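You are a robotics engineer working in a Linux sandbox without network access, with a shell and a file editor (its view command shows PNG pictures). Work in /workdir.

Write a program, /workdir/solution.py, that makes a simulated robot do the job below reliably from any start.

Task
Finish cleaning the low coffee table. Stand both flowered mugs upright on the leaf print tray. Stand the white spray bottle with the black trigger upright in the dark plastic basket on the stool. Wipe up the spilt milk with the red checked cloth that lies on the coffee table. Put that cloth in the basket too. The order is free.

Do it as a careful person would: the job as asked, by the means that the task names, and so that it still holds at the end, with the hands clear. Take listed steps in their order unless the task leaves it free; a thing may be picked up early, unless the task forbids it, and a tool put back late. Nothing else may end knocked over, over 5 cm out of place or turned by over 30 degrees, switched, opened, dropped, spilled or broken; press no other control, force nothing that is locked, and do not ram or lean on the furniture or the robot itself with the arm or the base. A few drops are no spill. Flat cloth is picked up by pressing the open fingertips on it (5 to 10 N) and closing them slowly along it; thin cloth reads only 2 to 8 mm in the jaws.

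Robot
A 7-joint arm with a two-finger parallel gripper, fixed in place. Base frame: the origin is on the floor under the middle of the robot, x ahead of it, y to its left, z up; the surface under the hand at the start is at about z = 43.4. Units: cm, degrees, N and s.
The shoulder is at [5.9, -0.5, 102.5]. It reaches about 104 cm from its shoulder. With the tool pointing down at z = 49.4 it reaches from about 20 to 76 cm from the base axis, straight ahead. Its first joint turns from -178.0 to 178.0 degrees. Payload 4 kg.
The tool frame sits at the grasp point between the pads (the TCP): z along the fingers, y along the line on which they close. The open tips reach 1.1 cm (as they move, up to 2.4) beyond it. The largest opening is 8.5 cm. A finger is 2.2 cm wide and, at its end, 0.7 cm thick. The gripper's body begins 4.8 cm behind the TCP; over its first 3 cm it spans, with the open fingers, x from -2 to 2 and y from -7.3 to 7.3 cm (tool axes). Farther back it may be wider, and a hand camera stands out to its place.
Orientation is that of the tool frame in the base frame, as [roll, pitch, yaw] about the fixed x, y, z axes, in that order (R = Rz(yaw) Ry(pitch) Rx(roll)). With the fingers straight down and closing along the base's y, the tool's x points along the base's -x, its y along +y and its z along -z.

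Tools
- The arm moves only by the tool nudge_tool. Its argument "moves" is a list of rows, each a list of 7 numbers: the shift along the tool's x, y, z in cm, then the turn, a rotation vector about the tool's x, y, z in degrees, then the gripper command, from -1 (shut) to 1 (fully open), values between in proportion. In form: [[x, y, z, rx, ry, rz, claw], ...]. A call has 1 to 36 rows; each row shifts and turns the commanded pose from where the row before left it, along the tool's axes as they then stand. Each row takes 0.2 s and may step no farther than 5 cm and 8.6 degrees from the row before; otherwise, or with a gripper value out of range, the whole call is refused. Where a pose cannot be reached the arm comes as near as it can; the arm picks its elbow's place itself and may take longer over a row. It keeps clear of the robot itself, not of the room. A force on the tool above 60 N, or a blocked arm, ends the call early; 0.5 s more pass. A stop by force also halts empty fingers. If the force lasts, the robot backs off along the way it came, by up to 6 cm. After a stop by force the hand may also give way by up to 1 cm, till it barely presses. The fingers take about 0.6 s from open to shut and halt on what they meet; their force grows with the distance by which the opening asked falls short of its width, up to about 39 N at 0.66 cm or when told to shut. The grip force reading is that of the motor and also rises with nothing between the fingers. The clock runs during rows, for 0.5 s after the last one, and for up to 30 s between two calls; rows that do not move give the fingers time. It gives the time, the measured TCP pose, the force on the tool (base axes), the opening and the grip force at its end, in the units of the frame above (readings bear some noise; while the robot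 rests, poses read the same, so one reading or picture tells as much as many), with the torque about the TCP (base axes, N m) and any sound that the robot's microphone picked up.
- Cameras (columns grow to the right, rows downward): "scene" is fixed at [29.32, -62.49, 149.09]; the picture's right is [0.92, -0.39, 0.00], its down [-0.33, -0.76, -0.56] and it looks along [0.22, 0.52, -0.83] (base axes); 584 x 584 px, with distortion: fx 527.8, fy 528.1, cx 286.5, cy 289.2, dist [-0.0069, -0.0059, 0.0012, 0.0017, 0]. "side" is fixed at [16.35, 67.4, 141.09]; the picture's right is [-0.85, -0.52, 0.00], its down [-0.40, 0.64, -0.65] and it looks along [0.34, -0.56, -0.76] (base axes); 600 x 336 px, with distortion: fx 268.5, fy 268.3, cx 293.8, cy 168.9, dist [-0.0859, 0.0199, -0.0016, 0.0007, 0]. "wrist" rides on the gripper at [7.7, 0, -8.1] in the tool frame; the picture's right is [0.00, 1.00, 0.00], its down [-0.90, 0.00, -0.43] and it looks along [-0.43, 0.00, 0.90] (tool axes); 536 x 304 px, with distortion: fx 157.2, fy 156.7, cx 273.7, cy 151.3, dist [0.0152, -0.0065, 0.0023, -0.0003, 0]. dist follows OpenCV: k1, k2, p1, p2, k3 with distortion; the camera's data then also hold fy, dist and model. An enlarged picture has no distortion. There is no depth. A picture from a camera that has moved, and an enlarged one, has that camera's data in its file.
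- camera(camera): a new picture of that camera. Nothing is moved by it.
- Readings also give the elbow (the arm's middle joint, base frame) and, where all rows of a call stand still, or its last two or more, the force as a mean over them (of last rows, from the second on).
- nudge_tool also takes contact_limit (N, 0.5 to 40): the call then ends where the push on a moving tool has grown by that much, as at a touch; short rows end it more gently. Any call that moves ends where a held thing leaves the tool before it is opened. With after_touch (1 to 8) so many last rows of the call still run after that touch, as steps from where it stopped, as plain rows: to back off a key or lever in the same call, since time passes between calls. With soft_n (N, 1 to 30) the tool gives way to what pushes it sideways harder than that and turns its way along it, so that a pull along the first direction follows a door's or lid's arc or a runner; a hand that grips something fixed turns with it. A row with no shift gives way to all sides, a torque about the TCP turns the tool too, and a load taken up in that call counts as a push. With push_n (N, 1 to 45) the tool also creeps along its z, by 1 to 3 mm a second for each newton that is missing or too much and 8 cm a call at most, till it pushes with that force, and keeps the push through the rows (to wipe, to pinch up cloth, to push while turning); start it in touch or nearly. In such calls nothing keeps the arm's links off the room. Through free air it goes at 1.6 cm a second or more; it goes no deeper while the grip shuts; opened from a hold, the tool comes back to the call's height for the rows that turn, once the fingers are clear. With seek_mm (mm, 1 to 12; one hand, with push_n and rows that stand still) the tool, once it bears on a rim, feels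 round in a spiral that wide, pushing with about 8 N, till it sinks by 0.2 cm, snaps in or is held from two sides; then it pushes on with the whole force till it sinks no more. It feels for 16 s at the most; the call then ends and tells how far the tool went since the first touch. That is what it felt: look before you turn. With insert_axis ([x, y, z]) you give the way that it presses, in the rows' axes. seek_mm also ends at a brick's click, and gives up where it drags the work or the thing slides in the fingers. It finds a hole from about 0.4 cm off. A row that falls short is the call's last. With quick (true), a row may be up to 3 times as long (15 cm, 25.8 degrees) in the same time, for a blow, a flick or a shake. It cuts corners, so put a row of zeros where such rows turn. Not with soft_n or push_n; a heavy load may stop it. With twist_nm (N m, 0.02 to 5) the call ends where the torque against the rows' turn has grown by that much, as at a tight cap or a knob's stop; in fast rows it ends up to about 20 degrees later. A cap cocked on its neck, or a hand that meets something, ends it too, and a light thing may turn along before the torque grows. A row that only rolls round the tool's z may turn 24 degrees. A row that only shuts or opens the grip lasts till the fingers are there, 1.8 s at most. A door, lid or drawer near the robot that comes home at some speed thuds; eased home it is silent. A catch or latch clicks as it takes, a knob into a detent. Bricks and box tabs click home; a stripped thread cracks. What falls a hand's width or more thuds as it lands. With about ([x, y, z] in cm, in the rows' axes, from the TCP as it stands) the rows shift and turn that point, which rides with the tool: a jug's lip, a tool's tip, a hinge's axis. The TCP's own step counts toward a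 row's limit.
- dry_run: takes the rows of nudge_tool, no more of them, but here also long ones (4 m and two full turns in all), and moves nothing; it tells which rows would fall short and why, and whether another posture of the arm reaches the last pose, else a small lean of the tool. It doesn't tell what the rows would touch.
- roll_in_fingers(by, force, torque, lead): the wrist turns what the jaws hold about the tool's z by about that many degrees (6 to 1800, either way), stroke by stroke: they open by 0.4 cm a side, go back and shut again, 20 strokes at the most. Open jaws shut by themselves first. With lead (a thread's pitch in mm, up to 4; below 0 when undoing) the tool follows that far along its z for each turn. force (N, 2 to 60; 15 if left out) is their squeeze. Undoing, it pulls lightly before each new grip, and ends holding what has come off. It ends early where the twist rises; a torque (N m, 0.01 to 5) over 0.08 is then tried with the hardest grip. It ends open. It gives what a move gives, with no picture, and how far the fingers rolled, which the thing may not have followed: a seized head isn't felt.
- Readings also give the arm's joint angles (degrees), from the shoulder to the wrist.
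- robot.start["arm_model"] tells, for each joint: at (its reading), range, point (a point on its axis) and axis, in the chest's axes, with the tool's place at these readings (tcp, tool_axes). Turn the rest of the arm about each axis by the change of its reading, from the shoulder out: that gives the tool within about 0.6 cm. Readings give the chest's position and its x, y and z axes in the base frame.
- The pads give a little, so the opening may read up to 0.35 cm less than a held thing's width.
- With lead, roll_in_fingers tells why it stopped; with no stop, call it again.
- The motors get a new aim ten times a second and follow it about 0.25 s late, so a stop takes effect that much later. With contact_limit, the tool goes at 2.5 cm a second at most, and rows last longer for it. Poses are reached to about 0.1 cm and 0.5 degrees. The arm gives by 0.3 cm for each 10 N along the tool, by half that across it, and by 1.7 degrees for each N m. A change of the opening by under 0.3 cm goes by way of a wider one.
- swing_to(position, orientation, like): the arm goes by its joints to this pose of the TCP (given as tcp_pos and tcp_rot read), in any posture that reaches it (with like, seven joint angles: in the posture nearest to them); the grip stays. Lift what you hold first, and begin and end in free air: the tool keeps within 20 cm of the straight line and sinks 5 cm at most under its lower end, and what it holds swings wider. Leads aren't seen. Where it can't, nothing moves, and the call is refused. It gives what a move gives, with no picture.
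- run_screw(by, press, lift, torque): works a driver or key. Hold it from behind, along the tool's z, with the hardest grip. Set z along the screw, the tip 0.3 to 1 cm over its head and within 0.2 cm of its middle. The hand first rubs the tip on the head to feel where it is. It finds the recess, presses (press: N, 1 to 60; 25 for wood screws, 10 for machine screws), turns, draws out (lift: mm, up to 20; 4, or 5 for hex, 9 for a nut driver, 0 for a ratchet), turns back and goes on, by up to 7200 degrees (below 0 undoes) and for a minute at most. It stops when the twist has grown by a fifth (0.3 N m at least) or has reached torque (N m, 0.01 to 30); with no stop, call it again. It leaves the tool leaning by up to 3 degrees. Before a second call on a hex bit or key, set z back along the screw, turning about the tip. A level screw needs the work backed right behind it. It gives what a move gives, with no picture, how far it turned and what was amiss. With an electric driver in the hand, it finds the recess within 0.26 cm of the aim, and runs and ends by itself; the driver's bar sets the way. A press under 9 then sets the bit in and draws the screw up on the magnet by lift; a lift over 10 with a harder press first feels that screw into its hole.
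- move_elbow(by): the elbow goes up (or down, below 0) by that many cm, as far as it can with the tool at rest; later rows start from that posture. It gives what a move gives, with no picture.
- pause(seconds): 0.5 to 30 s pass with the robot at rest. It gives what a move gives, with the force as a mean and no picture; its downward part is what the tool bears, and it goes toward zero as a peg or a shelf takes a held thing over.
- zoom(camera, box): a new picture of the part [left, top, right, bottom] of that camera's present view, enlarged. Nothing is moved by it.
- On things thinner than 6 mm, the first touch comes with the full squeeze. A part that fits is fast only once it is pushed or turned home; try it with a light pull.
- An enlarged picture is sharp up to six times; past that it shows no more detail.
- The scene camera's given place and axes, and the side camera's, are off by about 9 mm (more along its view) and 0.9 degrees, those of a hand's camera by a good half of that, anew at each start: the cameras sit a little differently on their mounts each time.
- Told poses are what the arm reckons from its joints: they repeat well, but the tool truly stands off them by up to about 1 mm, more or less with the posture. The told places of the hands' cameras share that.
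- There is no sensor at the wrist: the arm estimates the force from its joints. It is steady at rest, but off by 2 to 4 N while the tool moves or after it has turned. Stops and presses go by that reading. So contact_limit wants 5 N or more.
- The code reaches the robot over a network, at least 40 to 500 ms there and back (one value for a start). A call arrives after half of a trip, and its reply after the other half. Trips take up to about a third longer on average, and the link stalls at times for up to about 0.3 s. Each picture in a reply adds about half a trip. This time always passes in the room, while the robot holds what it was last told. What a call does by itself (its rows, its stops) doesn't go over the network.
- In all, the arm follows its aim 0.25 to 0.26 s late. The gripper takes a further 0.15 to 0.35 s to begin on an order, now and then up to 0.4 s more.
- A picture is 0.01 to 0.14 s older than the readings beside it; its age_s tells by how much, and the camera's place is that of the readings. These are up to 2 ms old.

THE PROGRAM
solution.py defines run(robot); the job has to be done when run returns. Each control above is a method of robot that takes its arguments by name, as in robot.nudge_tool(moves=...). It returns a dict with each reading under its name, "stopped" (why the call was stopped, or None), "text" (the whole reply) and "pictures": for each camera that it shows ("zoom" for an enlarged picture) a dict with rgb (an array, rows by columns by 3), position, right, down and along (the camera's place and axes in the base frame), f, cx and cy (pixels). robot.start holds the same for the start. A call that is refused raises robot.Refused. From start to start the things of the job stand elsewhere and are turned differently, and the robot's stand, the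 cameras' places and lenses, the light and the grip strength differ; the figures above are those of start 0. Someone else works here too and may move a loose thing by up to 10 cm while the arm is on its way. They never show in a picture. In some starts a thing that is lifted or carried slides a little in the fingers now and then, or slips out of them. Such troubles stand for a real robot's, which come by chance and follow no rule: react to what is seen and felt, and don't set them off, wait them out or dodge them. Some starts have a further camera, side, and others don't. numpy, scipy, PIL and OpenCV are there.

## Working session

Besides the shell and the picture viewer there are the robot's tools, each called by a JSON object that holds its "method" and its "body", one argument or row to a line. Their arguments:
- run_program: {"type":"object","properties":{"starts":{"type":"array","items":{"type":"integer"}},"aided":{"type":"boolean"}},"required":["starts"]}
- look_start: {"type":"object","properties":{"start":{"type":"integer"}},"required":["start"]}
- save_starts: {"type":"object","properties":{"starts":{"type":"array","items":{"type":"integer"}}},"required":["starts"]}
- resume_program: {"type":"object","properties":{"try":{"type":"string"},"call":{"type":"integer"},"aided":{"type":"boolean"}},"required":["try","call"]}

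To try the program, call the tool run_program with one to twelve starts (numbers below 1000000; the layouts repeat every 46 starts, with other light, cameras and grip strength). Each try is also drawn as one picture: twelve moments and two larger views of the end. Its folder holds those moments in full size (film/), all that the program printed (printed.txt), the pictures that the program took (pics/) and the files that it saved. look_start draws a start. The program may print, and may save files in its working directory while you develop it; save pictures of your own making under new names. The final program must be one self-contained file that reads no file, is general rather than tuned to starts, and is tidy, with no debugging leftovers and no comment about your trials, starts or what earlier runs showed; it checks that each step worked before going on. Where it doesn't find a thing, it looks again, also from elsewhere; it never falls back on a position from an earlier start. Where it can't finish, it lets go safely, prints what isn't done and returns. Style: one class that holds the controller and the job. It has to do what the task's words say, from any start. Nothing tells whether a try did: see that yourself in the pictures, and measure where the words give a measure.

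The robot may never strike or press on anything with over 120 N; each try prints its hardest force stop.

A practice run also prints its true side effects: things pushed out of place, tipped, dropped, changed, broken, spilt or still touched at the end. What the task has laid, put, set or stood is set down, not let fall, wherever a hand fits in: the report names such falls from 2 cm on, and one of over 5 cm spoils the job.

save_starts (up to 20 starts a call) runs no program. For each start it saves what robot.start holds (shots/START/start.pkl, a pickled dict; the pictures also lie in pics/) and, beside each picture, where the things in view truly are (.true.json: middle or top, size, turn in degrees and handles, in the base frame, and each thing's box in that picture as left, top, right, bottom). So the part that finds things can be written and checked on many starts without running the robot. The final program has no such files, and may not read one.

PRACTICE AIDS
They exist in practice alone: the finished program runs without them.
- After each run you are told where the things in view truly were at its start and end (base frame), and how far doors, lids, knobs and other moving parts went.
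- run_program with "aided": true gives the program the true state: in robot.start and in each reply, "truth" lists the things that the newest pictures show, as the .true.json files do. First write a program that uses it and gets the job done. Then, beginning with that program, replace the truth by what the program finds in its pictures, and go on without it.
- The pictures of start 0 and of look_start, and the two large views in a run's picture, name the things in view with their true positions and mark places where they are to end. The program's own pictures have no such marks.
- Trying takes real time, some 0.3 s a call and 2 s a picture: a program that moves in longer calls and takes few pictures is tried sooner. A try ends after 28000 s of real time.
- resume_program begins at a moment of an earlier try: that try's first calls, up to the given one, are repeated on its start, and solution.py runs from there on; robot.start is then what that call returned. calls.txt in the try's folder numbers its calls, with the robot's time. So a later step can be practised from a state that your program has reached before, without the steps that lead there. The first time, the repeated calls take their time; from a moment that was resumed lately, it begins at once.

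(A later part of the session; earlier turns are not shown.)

{"method": "run_program", "body": {
  "starts": [0,3,5,13,20,22,23,26,31,32],
  "aided": true
}}

```text
start 0: the program ran to its end; ended at 40 s after 15 calls; force stops 0; side effects: mug tipped; cloth is still touched; cloth was laid on the spill, not wiped over it; picture: runs/008_start0/film.png
truly, at the start (base frame, cm): flowered mug middle [43.1, 44.7, 47.7], turned -122.0 degrees; leaf print tray top [67.6, 40.9, 43.7], turned 75.0 degrees; flowered mug middle [59.5, 10.6, 47.7], turned -82.0 degrees; spray bottle middle [77.0, -1.7, 52.0], turned -90.0 degrees; plastic basket top [61.4, -43.3, 45.3], turned 81.0 degrees; checked cloth middle [57.4, -4.4, 43.7], its own corners [[44.9, 9.5, 43.5], [43.6, -16.2, 43.5], [69.6, -17.7, 43.5], [69.0, 8.3, 43.5]], 98% lying open; plastic basket middle [61.4, -43.3, 50.7], turned 81.0 degrees; black spray nozzle middle [77.0, 4.2, 64.0], turned to 90.0 degrees (shut 0.0, open 90.0); spray head middle [77.0, -0.9, 54.6], turned -90.0 degrees; black spray trigger middle [77.0, 3.1, 60.6], turned to -0.0 degrees (shut 0.0, open 22.0)
truly, at the end (base frame, cm): flowered mug middle [43.1, 44.7, 47.7], turned -122.0 degrees; leaf print tray top [67.6, 40.9, 43.7], turned 75.0 degrees; flowered mug middle [57.7, -11.7, 56.1], turned 166.0 degrees; spray bottle middle [77.0, -1.7, 52.0], turned -90.0 degrees; plastic basket top [61.4, -43.3, 45.3], turned 81.0 degrees; checked cloth middle [57.3, -13.8, 64.0], its own corners [[55.9, -15.2, 55.1], [52.2, -13.0, 56.2], [62.5, -13.3, 56.1], [65.1, -15.1, 56.6]], 15% lying open; plastic basket middle [61.4, -43.3, 50.7], turned 81.0 degrees; spray head middle [77.0, -0.9, 54.6], turned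 -90.0 degrees; black spray trigger middle [77.0, 3.1, 60.6], turned to -0.0 degrees (shut 0.0, open 22.0)
truly, parts that move: black spray nozzle turns from 0 (shut) to 90 (open) degrees: 90 at the start, 90 to 90 on the way, 90 at the end; black spray trigger turns from 0 (shut) to 22 (open) degrees: -0 at the start, -0 to -0 on the way, -0 at the end
0.61 0.19 None mug,bottle,tray moved: [[2.4, 0.0, 0.0], [10.9, 0.0, 0.0], [25.2, 0.0, 0.0]]

start 3: the program ran to its end; ended at 34 s after 15 calls; force stops 0; side effects: mug tipped; cloth is still touched; picture: runs/008_start3/film.png
truly, at the start (base frame, cm): flowered mug middle [55.1, 11.0, 47.7], turned 150.0 degrees; leaf print tray top [81.2, -18.0, 43.7], turned 128.0 degrees; flowered mug middle [40.5, -31.9, 47.7], turned -42.0 degrees; spray bottle middle [50.4, -51.4, 52.0], turned -135.0 degrees; plastic basket top [7.0, -70.1, 45.3], turned 42.0 degrees; checked cloth middle [30.1, -43.5, 43.6], its own corners [[30.9, -24.7, 43.5], [11.7, -42.3, 43.5], [29.7, -61.5, 43.5], [48.1, -43.3, 43.5]], 100% lying open; plastic basket middle [7.0, -70.1, 50.7], turned 42.0 degrees; black spray nozzle middle [54.6, -47.2, 64.0], turned to 90.0 degrees (shut 0.0, open 90.0); black spray trigger middle [53.8, -48.0, 60.6], turned to -0.0 degrees (shut 0.0, open 22.0)
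truly, at the end (base frame, cm): flowered mug middle [55.1, 11.0, 47.7], turned 150.0 degrees; leaf print tray top [81.2, -18.0, 43.7], turned 128.0 degrees; flowered mug middle [22.9, -48.8, 56.6], turned -87.0 degrees; spray bottle middle [50.4, -51.4, 52.0], turned -135.0 degrees; plastic basket top [7.0, -70.1, 45.3], turned 42.0 degrees; checked cloth middle [22.7, -50.2, 64.4], its own corners [[16.1, -42.5, 57.2], [17.4, -53.5, 58.2], [21.5, -54.2, 55.9], [30.3, -50.8, 57.1]], 21% lying open; plastic basket middle [7.0, -70.1, 50.7], turned 42.0 degrees; spray head middle [51.0, -50.9, 54.6], turned -135.0 degrees; black spray nozzle middle [54.6, -47.2, 64.0], turned to 90.0 degrees (shut 0.0, open 90.0); black spray trigger middle [53.8, -48.0, 60.6], turned to -0.0 degrees (shut 0.0, open 22.0)
truly, parts that move: black spray nozzle turns from 0 (shut) to 90 (open) degrees: 90 at the start, 90 to 90 on the way, 90 at the end; black spray trigger turns from 0 (shut) to 22 (open) degrees: -0 at the start, -0 to -0 on the way, -0 at the end
0.58 0.29 None mug,bottle,tray moved: [[3.5, 0.0, 0.0], [11.9, 0.0, 0.0], [22.7, 0.0, 0.0]]

start 5: the program ran to its end; ended at 32 s after 15 calls; force stops 0; side effects: spray tipped; cloth is still touched; cloth was laid on the spill, not wiped over it; picture: runs/008_start5/film.png
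truly, at the start (base frame, cm): flowered mug middle [79.4, 24.6, 47.7], turned -53.0 degrees; leaf print tray top [51.1, -1.6, 43.7], turned -122.0 degrees; flowered mug middle [48.7, 31.8, 47.7], turned 114.0 degrees; spray bottle middle [18.6, 32.7, 52.0], turned 135.0 degrees; plastic basket top [5.3, 65.0, 45.3], turned -39.0 degrees; checked cloth middle [33.4, 41.0, 43.6], its own corners [[52.4, 41.2, 43.5], [34.0, 59.4, 43.5], [15.5, 40.9, 43.6], [33.6, 22.9, 43.5]], 100% lying open; plastic basket middle [5.3, 65.0, 50.7], turned -39.0 degrees; leaf print tray middle [51.1, -1.6, 44.2], turned -122.0 degrees; black spray nozzle middle [22.8, 28.5, 64.0], turned to 90.0 degrees (shut 0.0, open 90.0); black spray trigger middle [22.0, 29.4, 60.6], turned to -0.0 degrees (shut 0.0, open 22.0)
truly, at the end (base frame, cm): flowered mug middle [79.4, 24.6, 47.7], turned -53.0 degrees; leaf print tray top [51.1, -1.6, 43.7], turned -122.0 degrees; flowered mug middle [48.7, 31.8, 47.7], turned 114.0 degrees; spray bottle middle [32.3, 49.0, 55.1], turned 146.0 degrees; plastic basket top [5.3, 65.0, 45.3], turned -39.0 degrees; checked cloth middle [34.9, 50.6, 63.9], its own corners [[39.4, 50.7, 56.7], [35.4, 54.4, 56.3], [38.6, 49.4, 55.7], [37.4, 46.9, 55.8]], 12% lying open; plastic basket middle [5.3, 65.0, 50.7], turned -39.0 degrees; black spray trigger middle [31.2, 41.8, 61.7], turned to -0.0 degrees (shut 0.0, open 22.0); black spray nozzle middle [30.1, 39.3, 64.2], turned to 90.0 degrees (shut 0.0, open 90.0); spray head middle [31.4, 47.2, 56.9], turned 146.0 degrees
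truly, parts that move: black spray nozzle turns from 0 (shut) to 90 (open) degrees: 90 at the start, 90 to 90 on the way, 90 at the end; black spray trigger turns from 0 (shut) to 22 (open) degrees: -0 at the start, -0 to -0 on the way, -0 at the end
0.24 0.24 None mug,bottle,tray moved: [[0.0, 1.4, 0.0], [0.0, 6.8, 0.0], [0.0, 18.6, 0.0]]

start 13: the program ran to its end; ended at 31 s after 15 calls; force stops 0; side effects: spray tipped; cloth is still touched; cloth was laid on the spill, not wiped over it; picture: runs/008_start13/film.png
truly, at the start (base frame, cm): flowered mug middle [54.1, 52.0, 47.7], turned -47.0 degrees; leaf print tray top [76.8, 21.7, 43.7], turned -5.0 degrees; flowered mug middle [47.0, 26.3, 47.7], turned -29.0 degrees; spray bottle middle [75.7, 0.0, 52.0], turned -90.0 degrees; plastic basket top [65.1, -32.2, 45.3], turned 79.0 degrees; checked cloth middle [62.4, 4.8, 43.8], its own corners [[49.2, 18.4, 43.5], [48.7, -7.6, 43.5], [74.8, -7.8, 43.5], [75.0, 17.3, 43.8]], 100% lying open; plastic basket middle [65.1, -32.2, 50.7], turned 79.0 degrees
truly, at the end (base frame, cm): flowered mug middle [54.1, 52.0, 47.7], turned -47.0 degrees; leaf print tray top [76.8, 21.7, 43.7], turned -5.0 degrees; flowered mug middle [47.0, 26.3, 47.7], turned -29.0 degrees; spray bottle middle [57.2, 4.5, 53.6], turned -111.0 degrees; plastic basket top [65.1, -32.2, 45.3], turned 79.0 degrees; checked cloth middle [51.7, 5.4, 64.2], its own corners [[47.5, 5.8, 55.9], [44.0, 4.0, 57.8], [51.0, -2.0, 57.3], [54.1, 12.2, 56.4]], 17% lying open; plastic basket middle [65.1, -32.2, 50.7], turned 79.0 degrees; black spray trigger middle [64.7, 7.9, 48.2], turned to -0.0 degrees (shut 0.0, open 22.0); spray head middle [59.2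, 4.9, 51.9], turned -111.0 degrees; black spray nozzle middle [67.4, 8.5, 45.9], turned to 90.0 degrees (shut 0.0, open 90.0); leaf print tray middle [76.8, 21.7, 44.2], turned -5.0 degrees
truly, parts that move: black spray nozzle turns from 0 (shut) to 90 (open) degrees: 90 at the start, 90 to 90 on the way, 90 at the end; black spray trigger turns from 0 (shut) to 22 (open) degrees: -0 at the start, -0 to -0 on the way, -0 at the end
0.24 0.24 None mug,bottle,tray moved: [[0.0, 3.7, 0.0], [0.0, 12.2, 0.0], [0.0, 19.0, 0.0]]

start 20: the program ran to its end; ended at 30 s after 15 calls; force stops 0; side effects: mug tipped; cloth is still touched; cloth was laid on the spill, not wiped over it; picture: runs/008_start20/film.png
truly, at the start (base frame, cm): flowered mug middle [56.2, 55.4, 47.7], turned -133.0 degrees; leaf print tray top [74.0, 31.5, 43.7], turned -90.0 degrees; flowered mug middle [49.9, 10.9, 47.7], turned 31.0 degrees; spray bottle middle [77.0, 1.5, 52.0], turned -90.0 degrees; plastic basket top [57.8, -41.6, 45.3], turned -178.0 degrees; checked cloth middle [57.0, -4.9, 43.5], its own corners [[43.9, 8.7, 43.8], [43.3, -17.3, 43.5], [69.5, -18.1, 43.5], [69.9, 8.0, 43.5]], 100% lying open; plastic basket middle [57.8, -41.6, 50.7], turned -178.0 degrees
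truly, at the end (base frame, cm): flowered mug middle [56.2, 55.4, 47.7], turned -133.0 degrees; leaf print tray top [74.0, 31.5, 43.7], turned -90.0 degrees; flowered mug middle [56.0, -13.9, 53.8], turned -25.0 degrees; spray bottle middle [77.0, 1.5, 52.0], turned -90.0 degrees; plastic basket top [57.8, -41.6, 45.3], turned -178.0 degrees; checked cloth middle [57.5, -14.9, 64.1], its own corners [[49.5, -13.9, 55.0], [58.3, -18.7, 56.9], [64.9, -16.5, 57.8], [59.5, -13.4, 55.7]], 18% lying open; plastic basket middle [57.8, -41.6, 50.7], turned -178.0 degrees; spray head middle [77.0, 2.3, 54.6], turned -90.0 degrees; black spray nozzle middle [77.0, 7.4, 64.0], turned to 90.0 degrees (shut 0.0, open 90.0); black spray trigger middle [77.0, 6.3, 60.6], turned to -0.0 degrees (shut 0.0, open 22.0)
truly, parts that move: black spray nozzle turns from 0 (shut) to 90 (open) degrees: 90 at the start, 90 to 90 on the way, 90 at the end; black spray trigger turns from 0 (shut) to 22 (open) degrees: -0 at the start, -0 to -0 on the way, -0 at the end
0.3 0.3 None mug,bottle,tray moved: [[2.5, 0.0, 0.0], [10.7, 0.0, 0.0], [23.4, 0.0, 0.0]]

start 22: the program ran to its end; ended at 28 s after 15 calls; force stops 0; side effects: spray tipped; cloth is still touched; picture: runs/008_start22/film.png
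truly, at the start (base frame, cm): flowered mug middle [8.9, 74.0, 47.7], turned -153.0 degrees; leaf print tray top [46.4, 70.0, 43.7], turned 121.0 degrees; flowered mug middle [31.5, 53.7, 47.7], turned 32.0 degrees; spray bottle middle [64.9, 50.8, 52.0], turned -45.0 degrees; plastic basket top [78.3, 22.0, 45.3], turned -24.0 degrees; checked cloth middle [51.3, 43.9, 43.7], its own corners [[32.3, 44.2, 43.5], [50.4, 25.5, 43.5], [69.3, 43.9, 43.5], [51.2, 61.6, 43.8]], 100% lying open; plastic basket middle [78.3, 22.0, 50.7], turned -24.0 degrees
truly, at the end (base frame, cm): flowered mug middle [8.9, 74.0, 47.7], turned -153.0 degrees; leaf print tray top [46.4, 70.0, 43.7], turned 121.0 degrees; flowered mug middle [31.5, 53.7, 47.7], turned 32.0 degrees; spray bottle middle [48.7, 40.8, 52.8], turned -70.0 degrees; plastic basket top [78.3, 22.0, 45.3], turned -24.0 degrees; checked cloth middle [44.0, 36.5, 64.4], its own corners [[38.9, 35.3, 56.1], [48.1, 29.7, 57.8], [50.6, 33.5, 57.2], [37.7, 39.4, 58.2]], 16% lying open; plastic basket middle [78.3, 22.0, 50.7], turned -24.0 degrees; black spray trigger middle [52.7, 48.5, 48.2], turned to -0.0 degrees (shut 0.0, open 22.0); spray head middle [50.1, 42.5, 51.3], turned -70.0 degrees; black spray nozzle middle [54.6, 50.9, 46.2], turned to 90.0 degrees (shut 0.0, open 90.0); leaf print tray middle [46.4, 70.0, 44.2], turned 121.0 degrees
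truly, parts that move: black spray nozzle turns from 0 (shut) to 90 (open) degrees: 90 at the start, 90 to 90 on the way, 90 at the end; black spray trigger turns from 0 (shut) to 22 (open) degrees: -0 at the start, -0 to -0 on the way, -0 at the end
0.25 0.25 None mug,bottle,tray moved: [[0.0, 2.7, 0.0], [0.0, 10.9, 0.0], [0.0, 19.0, 0.0]]

start 23: the program ran to its end; ended at 28 s after 15 calls; force stops 0; side effects: mug tipped; cloth is still touched; cloth was laid on the spill, not wiped over it; picture: runs/008_start23/film.png
truly, at the start (base frame, cm): flowered mug middle [51.1, 46.0, 47.7], turned -130.0 degrees; leaf print tray top [71.1, 46.7, 43.7], turned -89.0 degrees; flowered mug middle [48.5, 25.0, 47.7], turned -72.0 degrees; spray bottle middle [76.3, 5.0, 52.0], turned -90.0 degrees; plastic basket top [66.8, -25.7, 45.3], turned 155.0 degrees; checked cloth middle [62.2, 10.5, 44.5], its own corners [[48.6, 23.2, 46.2], [48.7, 0.3, 43.5], [74.3, -2.4, 43.5], [74.0, 21.8, 43.5]], 87% lying open; plastic basket middle [66.8, -25.7, 50.7], turned 155.0 degrees; black spray nozzle middle [76.3, 10.9, 64.0], turned to 90.0 degrees (shut 0.0, open 90.0); spray head middle [76.3, 5.8, 54.6], turned -90.0 degrees; black spray trigger middle [76.3, 9.8, 60.6], turned to -0.0 degrees (shut 0.0, open 22.0)
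truly, at the end (base frame, cm): flowered mug middle [51.1, 46.0, 47.7], turned -130.0 degrees; leaf print tray top [71.1, 46.7, 43.7], turned -89.0 degrees; flowered mug middle [49.4, 5.3, 53.0], turned -15.0 degrees; spray bottle middle [60.2, 4.9, 58.1], turned -63.0 degrees; plastic basket top [66.8, -25.7, 45.3], turned 155.0 degrees; checked cloth middle [54.7, 4.5, 63.8], its own corners [[52.0, 4.8, 54.6], [54.7, 0.0, 57.3], [57.9, -0.7, 56.0], [53.5, 10.8, 56.5]], 15% lying open; plastic basket middle [66.8, -25.7, 50.7], turned 155.0 degrees; black spray trigger middle [62.8, 10.5, 65.8], turned to -0.0 degrees (shut 0.0, open 22.0); spray head middle [61.2, 6.0, 60.3], turned -63.0 degrees; black spray nozzle middle [64.2, 12.0, 68.8], turned to 90.0 degrees (shut 0.0, open 90.0)
truly, parts that move: black spray nozzle turns from 0 (shut) to 90 (open) degrees: 90 at the start, 90 to 90 on the way, 90 at the end; black spray trigger turns from 0 (shut) to 22 (open) degrees: -0 at the start, -0 to -0 on the way, -0 at the end
0.19 0.19 None mug,bottle,tray moved: [[4.2, 2.7, 0.0], [7.7, 8.2, 0.0], [21.5, 14.8, 0.0]]

start 26: the program ran to its end; ended at 29 s after 15 calls; force stops 0; side effects: spray tipped; cloth is still touched; cloth was laid on the spill, not wiped over it; picture: runs/008_start26/film.png
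truly, at the start (base frame, cm): flowered mug middle [26.5, 66.8, 47.7], turned 125.0 degrees; leaf print tray top [62.3, 53.0, 43.7], turned -67.0 degrees; flowered mug middle [23.5, 38.5, 47.7], turned -107.0 degrees; spray bottle middle [61.9, 20.0, 52.0], turned -90.0 degrees; plastic basket top [52.2, -10.1, 45.3], turned -88.0 degrees; checked cloth middle [47.3, 24.9, 43.6], its own corners [[33.8, 38.4, 43.5], [33.6, 12.4, 43.5], [59.9, 12.2, 43.6], [60.0, 37.8, 44.3]], 100% lying open; plastic basket middle [52.2, -10.1, 50.7], turned -88.0 degrees; black spray nozzle middle [61.9, 25.9, 64.0], turned to 90.0 degrees (shut 0.0, open 90.0); spray head middle [61.9, 20.8, 54.6], turned -90.0 degrees; black spray trigger middle [61.9, 24.8, 60.6], turned to -0.0 degrees (shut 0.0, open 22.0)
truly, at the end (base frame, cm): flowered mug middle [26.5, 66.8, 47.7], turned 125.0 degrees; leaf print tray top [60.9, 51.8, 43.7], turned -74.0 degrees; flowered mug middle [23.5, 38.5, 47.7], turned -107.0 degrees; spray bottle middle [39.8, 23.4, 57.5], turned -135.0 degrees; plastic basket top [52.2, -10.1, 45.3], turned -88.0 degrees; checked cloth middle [37.4, 25.1, 64.1], its own corners [[33.8, 25.2, 55.5], [32.5, 22.2, 57.3], [32.7, 25.0, 56.6], [44.0, 29.7, 56.3]], 14% lying open; plastic basket middle [52.2, -10.1, 50.7], turned -88.0 degrees; black spray trigger middle [45.8, 21.6, 65.1], turned to -0.0 degrees (shut 0.0, open 22.0); black spray nozzle middle [47.7, 20.4, 67.9], turned to 90.0 degrees (shut 0.0, open 90.0); spray head middle [41.2, 22.4, 59.6], turned -135.0 degrees; leaf print tray middle [60.9, 51.8, 44.2], turned -74.0 degrees
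truly, parts that move: black spray nozzle turns from 0 (shut) to 90 (open) degrees: 90 at the start, 90 to 90 on the way, 90 at the end; black spray trigger turns from 0 (shut) to 22 (open) degrees: -0 at the start, -0 to -0 on the way, -0 at the end
0.24 0.24 None mug,bottle,tray moved: [[0.0, 2.4, 0.0], [0.0, 11.0, 1.8], [0.0, 20.1, 1.8]]

start 31: the program ran to its end; ended at 41 s after 15 calls; force stops 0; side effects: spray tipped; cloth is still touched; cloth was laid on the spill, not wiped over it; picture: runs/008_start31/film.png
truly, at the start (base frame, cm): flowered mug middle [78.2, -14.8, 47.7], turned 86.0 degrees; leaf print tray top [42.1, -23.8, 43.7], turned -41.0 degrees; flowered mug middle [63.5, 2.7, 47.7], turned -144.0 degrees; spray bottle middle [41.7, 25.0, 52.0], turned 90.0 degrees; plastic basket top [54.0, 55.4, 45.3], turned 104.0 degrees; checked cloth middle [57.6, 20.3, 43.6], its own corners [[71.1, 6.9, 43.5], [71.1, 32.9, 43.5], [44.9, 32.8, 43.5], [44.9, 7.4, 43.5]], 100% lying open; plastic basket middle [54.0, 55.4, 50.7], turned 104.0 degrees; black spray nozzle middle [41.7, 19.1, 64.0], turned to 90.0 degrees (shut 0.0, open 90.0); spray head middle [41.7, 24.2, 54.6], turned 90.0 degrees; black spray trigger middle [41.7, 20.2, 60.6], turned to -0.0 degrees (shut 0.0, open 22.0)
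truly, at the end (base frame, cm): flowered mug middle [78.2, -14.8, 47.7], turned 86.0 degrees; leaf print tray top [42.1, -23.8, 43.7], turned -41.0 degrees; flowered mug middle [63.5, 2.7, 47.7], turned -144.0 degrees; spray bottle middle [60.8, 26.4, 55.9], turned 100.0 degrees; plastic basket top [54.0, 55.4, 45.3], turned 104.0 degrees; checked cloth middle [65.5, 25.8, 64.2], its own corners [[65.1, 22.4, 56.8], [70.9, 28.0, 56.8], [68.6, 29.5, 56.6], [64.2, 22.1, 56.4]], 12% lying open; plastic basket middle [54.0, 55.4, 50.7], turned 104.0 degrees; black spray trigger middle [55.4, 22.7, 63.2], turned to -0.0 degrees (shut 0.0, open 22.0); black spray nozzle middle [53.1, 21.9, 65.9], turned to 90.0 degrees (shut 0.0, open 90.0); spray head middle [59.0, 25.9, 57.9], turned 100.0 degrees
truly, parts that move: black spray nozzle turns from 0 (shut) to 90 (open) degrees: 90 at the start, 90 to 90 on the way, 90 at the end; black spray trigger turns from 0 (shut) to 22 (open) degrees: -0 at the start, -0 to -0 on the way, -0 at the end
0.8 0.24 None mug,bottle,tray moved: [[0.0, 1.0, 0.0], [0.0, 6.5, 0.0], [0.0, 18.0, 0.0]]

start 32: the program ran to its end; ended at 30 s after 15 calls; force stops 0; side effects: spray tipped; cloth is still touched; cloth was laid on the spill, not wiped over it; picture: runs/008_start32/film.png
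truly, at the start (base frame, cm): flowered mug middle [44.2, 64.2, 47.7], turned -119.0 degrees; leaf print tray top [71.1, 47.3, 43.7], turned 73.0 degrees; flowered mug middle [48.6, 28.4, 47.7], turned -93.0 degrees; spray bottle middle [78.5, 5.0, 52.0], turned -90.0 degrees; plastic basket top [67.2, -25.1, 45.3], turned -89.0 degrees; checked cloth middle [62.4, 9.7, 43.6], its own corners [[49.1, 23.3, 43.5], [48.7, -2.5, 43.5], [75.0, -2.8, 43.5], [75.4, 22.4, 43.5]], 100% lying open; plastic basket middle [67.2, -25.1, 50.7], turned -89.0 degrees; black spray nozzle middle [78.5, 10.9, 64.0], turned to 90.0 degrees (shut 0.0, open 90.0); spray head middle [78.5, 5.8, 54.6], turned -90.0 degrees; black spray trigger middle [78.5, 9.8, 60.6], turned to -0.0 degrees (shut 0.0, open 22.0)
truly, at the end (base frame, cm): flowered mug middle [44.2, 64.2, 47.7], turned -119.0 degrees; leaf print tray top [71.1, 47.3, 43.7], turned 73.0 degrees; flowered mug middle [48.6, 28.4, 47.7], turned -93.0 degrees; spray bottle middle [59.3, 8.7, 56.5], turned -95.0 degrees; plastic basket top [67.2, -25.1, 45.3], turned -89.0 degrees; checked cloth middle [53.4, 10.0, 64.2], its own corners [[48.6, 8.3, 56.0], [56.5, 4.0, 57.8], [53.9, 14.2, 55.8], [55.5, 13.8, 56.6]], 15% lying open; plastic basket middle [67.2, -25.1, 50.7], turned -89.0 degrees; black spray trigger middle [64.0, 11.5, 64.8], turned to -0.0 degrees (shut 0.0, open 22.0); black spray nozzle middle [65.7, 11.8, 67.9], turned to 90.0 degrees (shut 0.0, open 90.0); spray head middle [60.7, 8.9, 58.8], turned -95.0 degrees
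truly, parts that move: black spray nozzle turns from 0 (shut) to 90 (open) degrees: 90 at the start, 90 to 90 on the way, 90 at the end; black spray trigger turns from 0 (shut) to 22 (open) degrees: -0 at the start, -0 to -0 on the way, -0 at the end
0.2 0.2 None mug,bottle,tray moved: [[0.0, 1.8, 0.0], [0.0, 9.9, 0.0], [0.0, 24.2, 0.0]]
```

```bash
cd /workdir && ls -la . dev dev/src && cat dev/src/geom.py
```

```text
.:
total 52
drwxr-xr-x  7 agent agent  4096 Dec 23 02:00 .
drwxr-xr-x 22 root  root   4096 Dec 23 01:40 ..
drwxr-xr-x  3 agent agent  4096 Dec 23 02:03 dev
drwxr-xr-x  2 agent agent  4096 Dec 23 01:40 pics
drwxr-xr-x 33 agent agent  4096 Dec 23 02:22 runs
drwxr-xr-x 38 agent agent  4096 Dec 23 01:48 shots
-rw-r--r--  1 agent agent 20232 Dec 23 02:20 solution.py
drwxr-xr-x  3 agent agent  4096 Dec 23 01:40 start0

dev:
total 22848
drwxr-xr-x 3 agent agent    4096 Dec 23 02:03 .
drwxr-xr-x 7 agent agent    4096 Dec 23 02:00 ..
-rw-r--r-- 1 agent agent 2620814 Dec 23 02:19 a.png
-rw-r--r-- 1 agent agent 2497722 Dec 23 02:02 b.png
-rw-r--r-- 1 agent agent    2979 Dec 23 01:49 base.py
-rw-r--r-- 1 agent agent    2085 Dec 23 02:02 common.py
-rw-r--r-- 1 agent agent 3084720 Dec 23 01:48 s0.png
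-rw-r--r-- 1 agent agent 3054607 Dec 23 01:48 s1.png
-rw-r--r-- 1 agent agent 3105945 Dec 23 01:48 s2.png
-rw-r--r-- 1 agent agent 2896135 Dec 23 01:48 s3.png
-rw-r--r-- 1 agent agent 3027072 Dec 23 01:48 s4.png
-rw-r--r-- 1 agent agent 3063975 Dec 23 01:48 s5.png
-rw-r--r-- 1 agent agent     613 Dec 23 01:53 show.py
drwxr-xr-x 2 agent agent    4096 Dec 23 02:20 src

dev/src:
total 36
drwxr-xr-x 2 agent agent  4096 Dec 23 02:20 .
drwxr-xr-x 3 agent agent  4096 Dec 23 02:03 ..
-rw-r--r-- 1 agent agent 10198 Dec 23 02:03 aided.py
-rw-r--r-- 1 agent agent  1993 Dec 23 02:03 devlog.py
-rw-r--r-- 1 agent agent  1583 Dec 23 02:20 exp1.py
-rw-r--r-- 1 agent agent  6458 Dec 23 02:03 geom.py
"""Clear the coffee table: mugs onto the tray, spray bottle into the basket,
milk wiped up with the cloth, cloth into the basket.

Lengths are in cm and angles in degrees, in the robot's base frame.
"""
from types import SimpleNamespace

import cv2
import numpy as np
from scipy import ndimage
from scipy.optimize import least_squares
from scipy.spatial.transform import Rotation

# The things.
TABLE_Z = 43.4
MUG_RADIUS, MUG_HEIGHT, HANDLE_REACH = 3.65, 8.5, 7.55
BOTTLE_RADIUS, BOTTLE_HEIGHT, HEAD_WIDTH = 4.4, 21.6, 1.9
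TRAY_RIM_Z, TRAY_FLOOR_Z, TRAY_FLOOR = 45.0, 43.7, (13.5, 6.8)
BASKET_RIM_Z, BASKET_FLOOR_Z, BASKET_FLOOR = 56.5, 45.3, (10.7, 7.3)

# The arm and the hand.
SHOULDER = np.array([6.0, 0.0, 102.5])
HAND_LENGTH = 31.0
WRIST_NEAR, WRIST_FAR = 26.0, 72.6
HAND_CAMERA = np.array([7.7, 0.0, -8.1])
FULL_OPENING = 8.5
UP = np.array([0.0, 0.0, 1.0])


# ---------------------------------------------------------------- geometry

def wrap(angle):
    return (angle + 180.0) % 360.0 - 180.0


def unit(angle):
    """Level unit vector(s) of a direction."""
    angle = np.radians(angle)
    return np.stack([np.cos(angle), np.sin(angle)], -1)


def bearing(vector):
    return float(np.degrees(np.arctan2(vector[1], vector[0])))


def norm(vectors):
    return np.linalg.norm(vectors, axis=-1)


def turned(points, angle):
    """Level points turned about the origin."""
    cos, sin = unit(angle)
    return np.asarray(points, float) @ np.array([[cos, sin], [-sin, cos]])


def at_height(points, z):
    points = np.asarray(points, float)[..., :2]
    return np.concatenate([points, np.broadcast_to(z, points.shape[:-1])[..., None]], -1)


def polar(point):
    """Distance and bearing of a point as seen from the shoulder."""
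    offset = np.asarray(point)[:2] - SHOULDER[:2]
    return float(norm(offset)), bearing(offset)


def from_polar(distance, angle):
    return SHOULDER[:2] + distance * unit(angle)


def pose(point, heading, lean=0.0, tilt=0.0):
    """A hand pose. The camera side faces `heading`; from straight down, the
    fingers swing that way by `lean` and sideways by `tilt`."""
    return np.array([*point, heading, lean, tilt], float)


def axes(hand):
    """Rotation matrix of a hand pose."""
    heading, lean, tilt = hand[3:]
    return Rotation.from_euler("ZXY", [heading, 180.0 + tilt, lean], degrees=True).as_matrix()


def pose_of(point, matrix):
    heading, tilt, lean = Rotation.from_matrix(matrix * [1, -1, -1]).as_euler("ZXY", degrees=True)
    return pose(point, heading, -lean, tilt)


def raised(hand, z):
    return np.r_[hand[:2], z, hand[3:]]


def wrist_of(hand):
    return hand[:3] - HAND_LENGTH * axes(hand)[:, 2]


def twist(hand):
    """Heading of the hand against the direction in which the arm stretches."""
    return wrap(hand[3] - polar(hand)[1])


def strain(hand):
    """How awkward a pose is for the arm; infinite when out of reach."""
    wrist = wrist_of(hand)
    stretch = norm(wrist - SHOULDER)
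    if not WRIST_NEAR < stretch < WRIST_FAR or polar(wrist)[0] < 22 or abs(twist(hand)) > 125:
        return np.inf
    return (twist(hand) / 70) ** 2 + 0.4 * max(0.0, stretch - 70) + 0.4 * max(0.0, 30 - stretch)


def within_reach(hand):
    """The pose, shifted along the arm if the wrist could not get there."""
    hand = hand.copy()
    offset = wrist_of(hand) - SHOULDER
    stretch = np.clip(norm(offset), WRIST_NEAR, WRIST_FAR)
    level = np.sqrt(max(stretch ** 2 - offset[2] ** 2, 1.0))
    hand[:2] += offset[:2] * (level / norm(offset[:2]) - 1)
    return hand


def arc(start, end):
    """Poses along a way that bends round the robot."""
    first, last = (np.array([*polar(h), h[2], twist(h), h[4], h[5]]) for h in (start, end))
    way = [within_reach(pose([*from_polar(distance, angle), z], angle + turn, lean, tilt))
           for distance, angle, z, turn, lean, tilt in np.linspace(first, last, 25)[1:-1]]
    return [start, *way, end]


def hand_balls(opening):
    """Balls (x, y, z, radius) in the tool frame that cover the hand."""
    side = [(0, opening / 2 + 0.3, 0.5, 1.1), (0, opening / 2 + 0.6, -1.5, 1.3),
            (0, opening / 2 + 1.3, -3.5, 1.6), (0, 3.2 + opening / 4, -6.6, 2.1),
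            (0, 4.0, -9.0, 2.4), (5.5, 2.8, -16.0, 2.6)]
    middle = [(0, 0, -9.5, 4.0), (0, 0, -14, 4.6), (0, 0, -20, 4.8), (0, 0, -26, 4.8),
              (8.3, 0, -9.3, 3.2), (-5.5, 0, -13.0, 3.0)]
    return np.array(side + [(x, -y, z, r) for x, y, z, r in side] + middle)


def posts(thing):
    """Upright cylinders (x, y, radius, top) that cover a thing."""
    if thing.kind == "basket":
        walls = thing.xy + turned(rounded_box(12.7, 9.3, 2.0, 2.0)[0], thing.yaw)
        return [(*point, 0.7, BASKET_RIM_Z) for point in walls]
    parts = {"mug": [(0, MUG_RADIUS, MUG_HEIGHT), (4.8, 0.9, 7.8), (6.7, 0.9, 7.6)],
             "bottle": [(0, BOTTLE_RADIUS, 12.5), (-2.2, 1.4, BOTTLE_HEIGHT), (0, 1.7, BOTTLE_HEIGHT),
                        (2.8, 1.3, BOTTLE_HEIGHT), (5.2, 1.3, BOTTLE_HEIGHT)]}[thing.kind]
    return [(*(thing.xy + out * unit(thing.yaw)), radius, thing.z + top) for out, radius, top in parts]


def clearance(hand, opening, obstacles):
    """Smallest gap between the hand and a list of posts."""
    if not len(obstacles):
        return np.inf
    balls, obstacles = hand_balls(opening), np.asarray(obstacles)
    centres = hand[:3] + balls[:, :3] @ axes(hand).T
    beside = norm(centres[:, None, :2] - obstacles[:, :2]) - obstacles[:, 2]
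    above = centres[:, None, 2] - obstacles[:, 3]
    return float((np.hypot(beside.clip(0), above.clip(0)) - balls[:, 3:]).min())


def crowding(gap):
    """Cost of passing something with this gap."""
    return 2.0 * max(0.0, 2.0 - gap) ** 2 + (30.0 if gap < 0.3 else 0.0)


def rounded_box(half_length, half_width, corner, spacing):
    """Evenly spaced points and outward normals round a rounded rectangle."""
    angles = np.concatenate([np.linspace(q, q + 90, 16) for q in (0, 90, 180, 270)])
    signs = np.repeat([(1, 1), (-1, 1), (-1, -1), (1, -1)], 16, 0)
    normals = unit(angles)
    ring = np.hstack([signs * (half_length - corner, half_width - corner) + corner * normals, normals])
    ring = np.vstack([ring, ring[:1]])
    run = np.r_[0, np.cumsum(norm(np.diff(ring[:, :2], axis=0)))]
    marks = np.linspace(0, run[-1], int(run[-1] / spacing), endpoint=False)
    ring = np.stack([np.interp(marks, run, column) for column in ring.T], -1)
    return ring[:, :2], ring[:, 2:]
```

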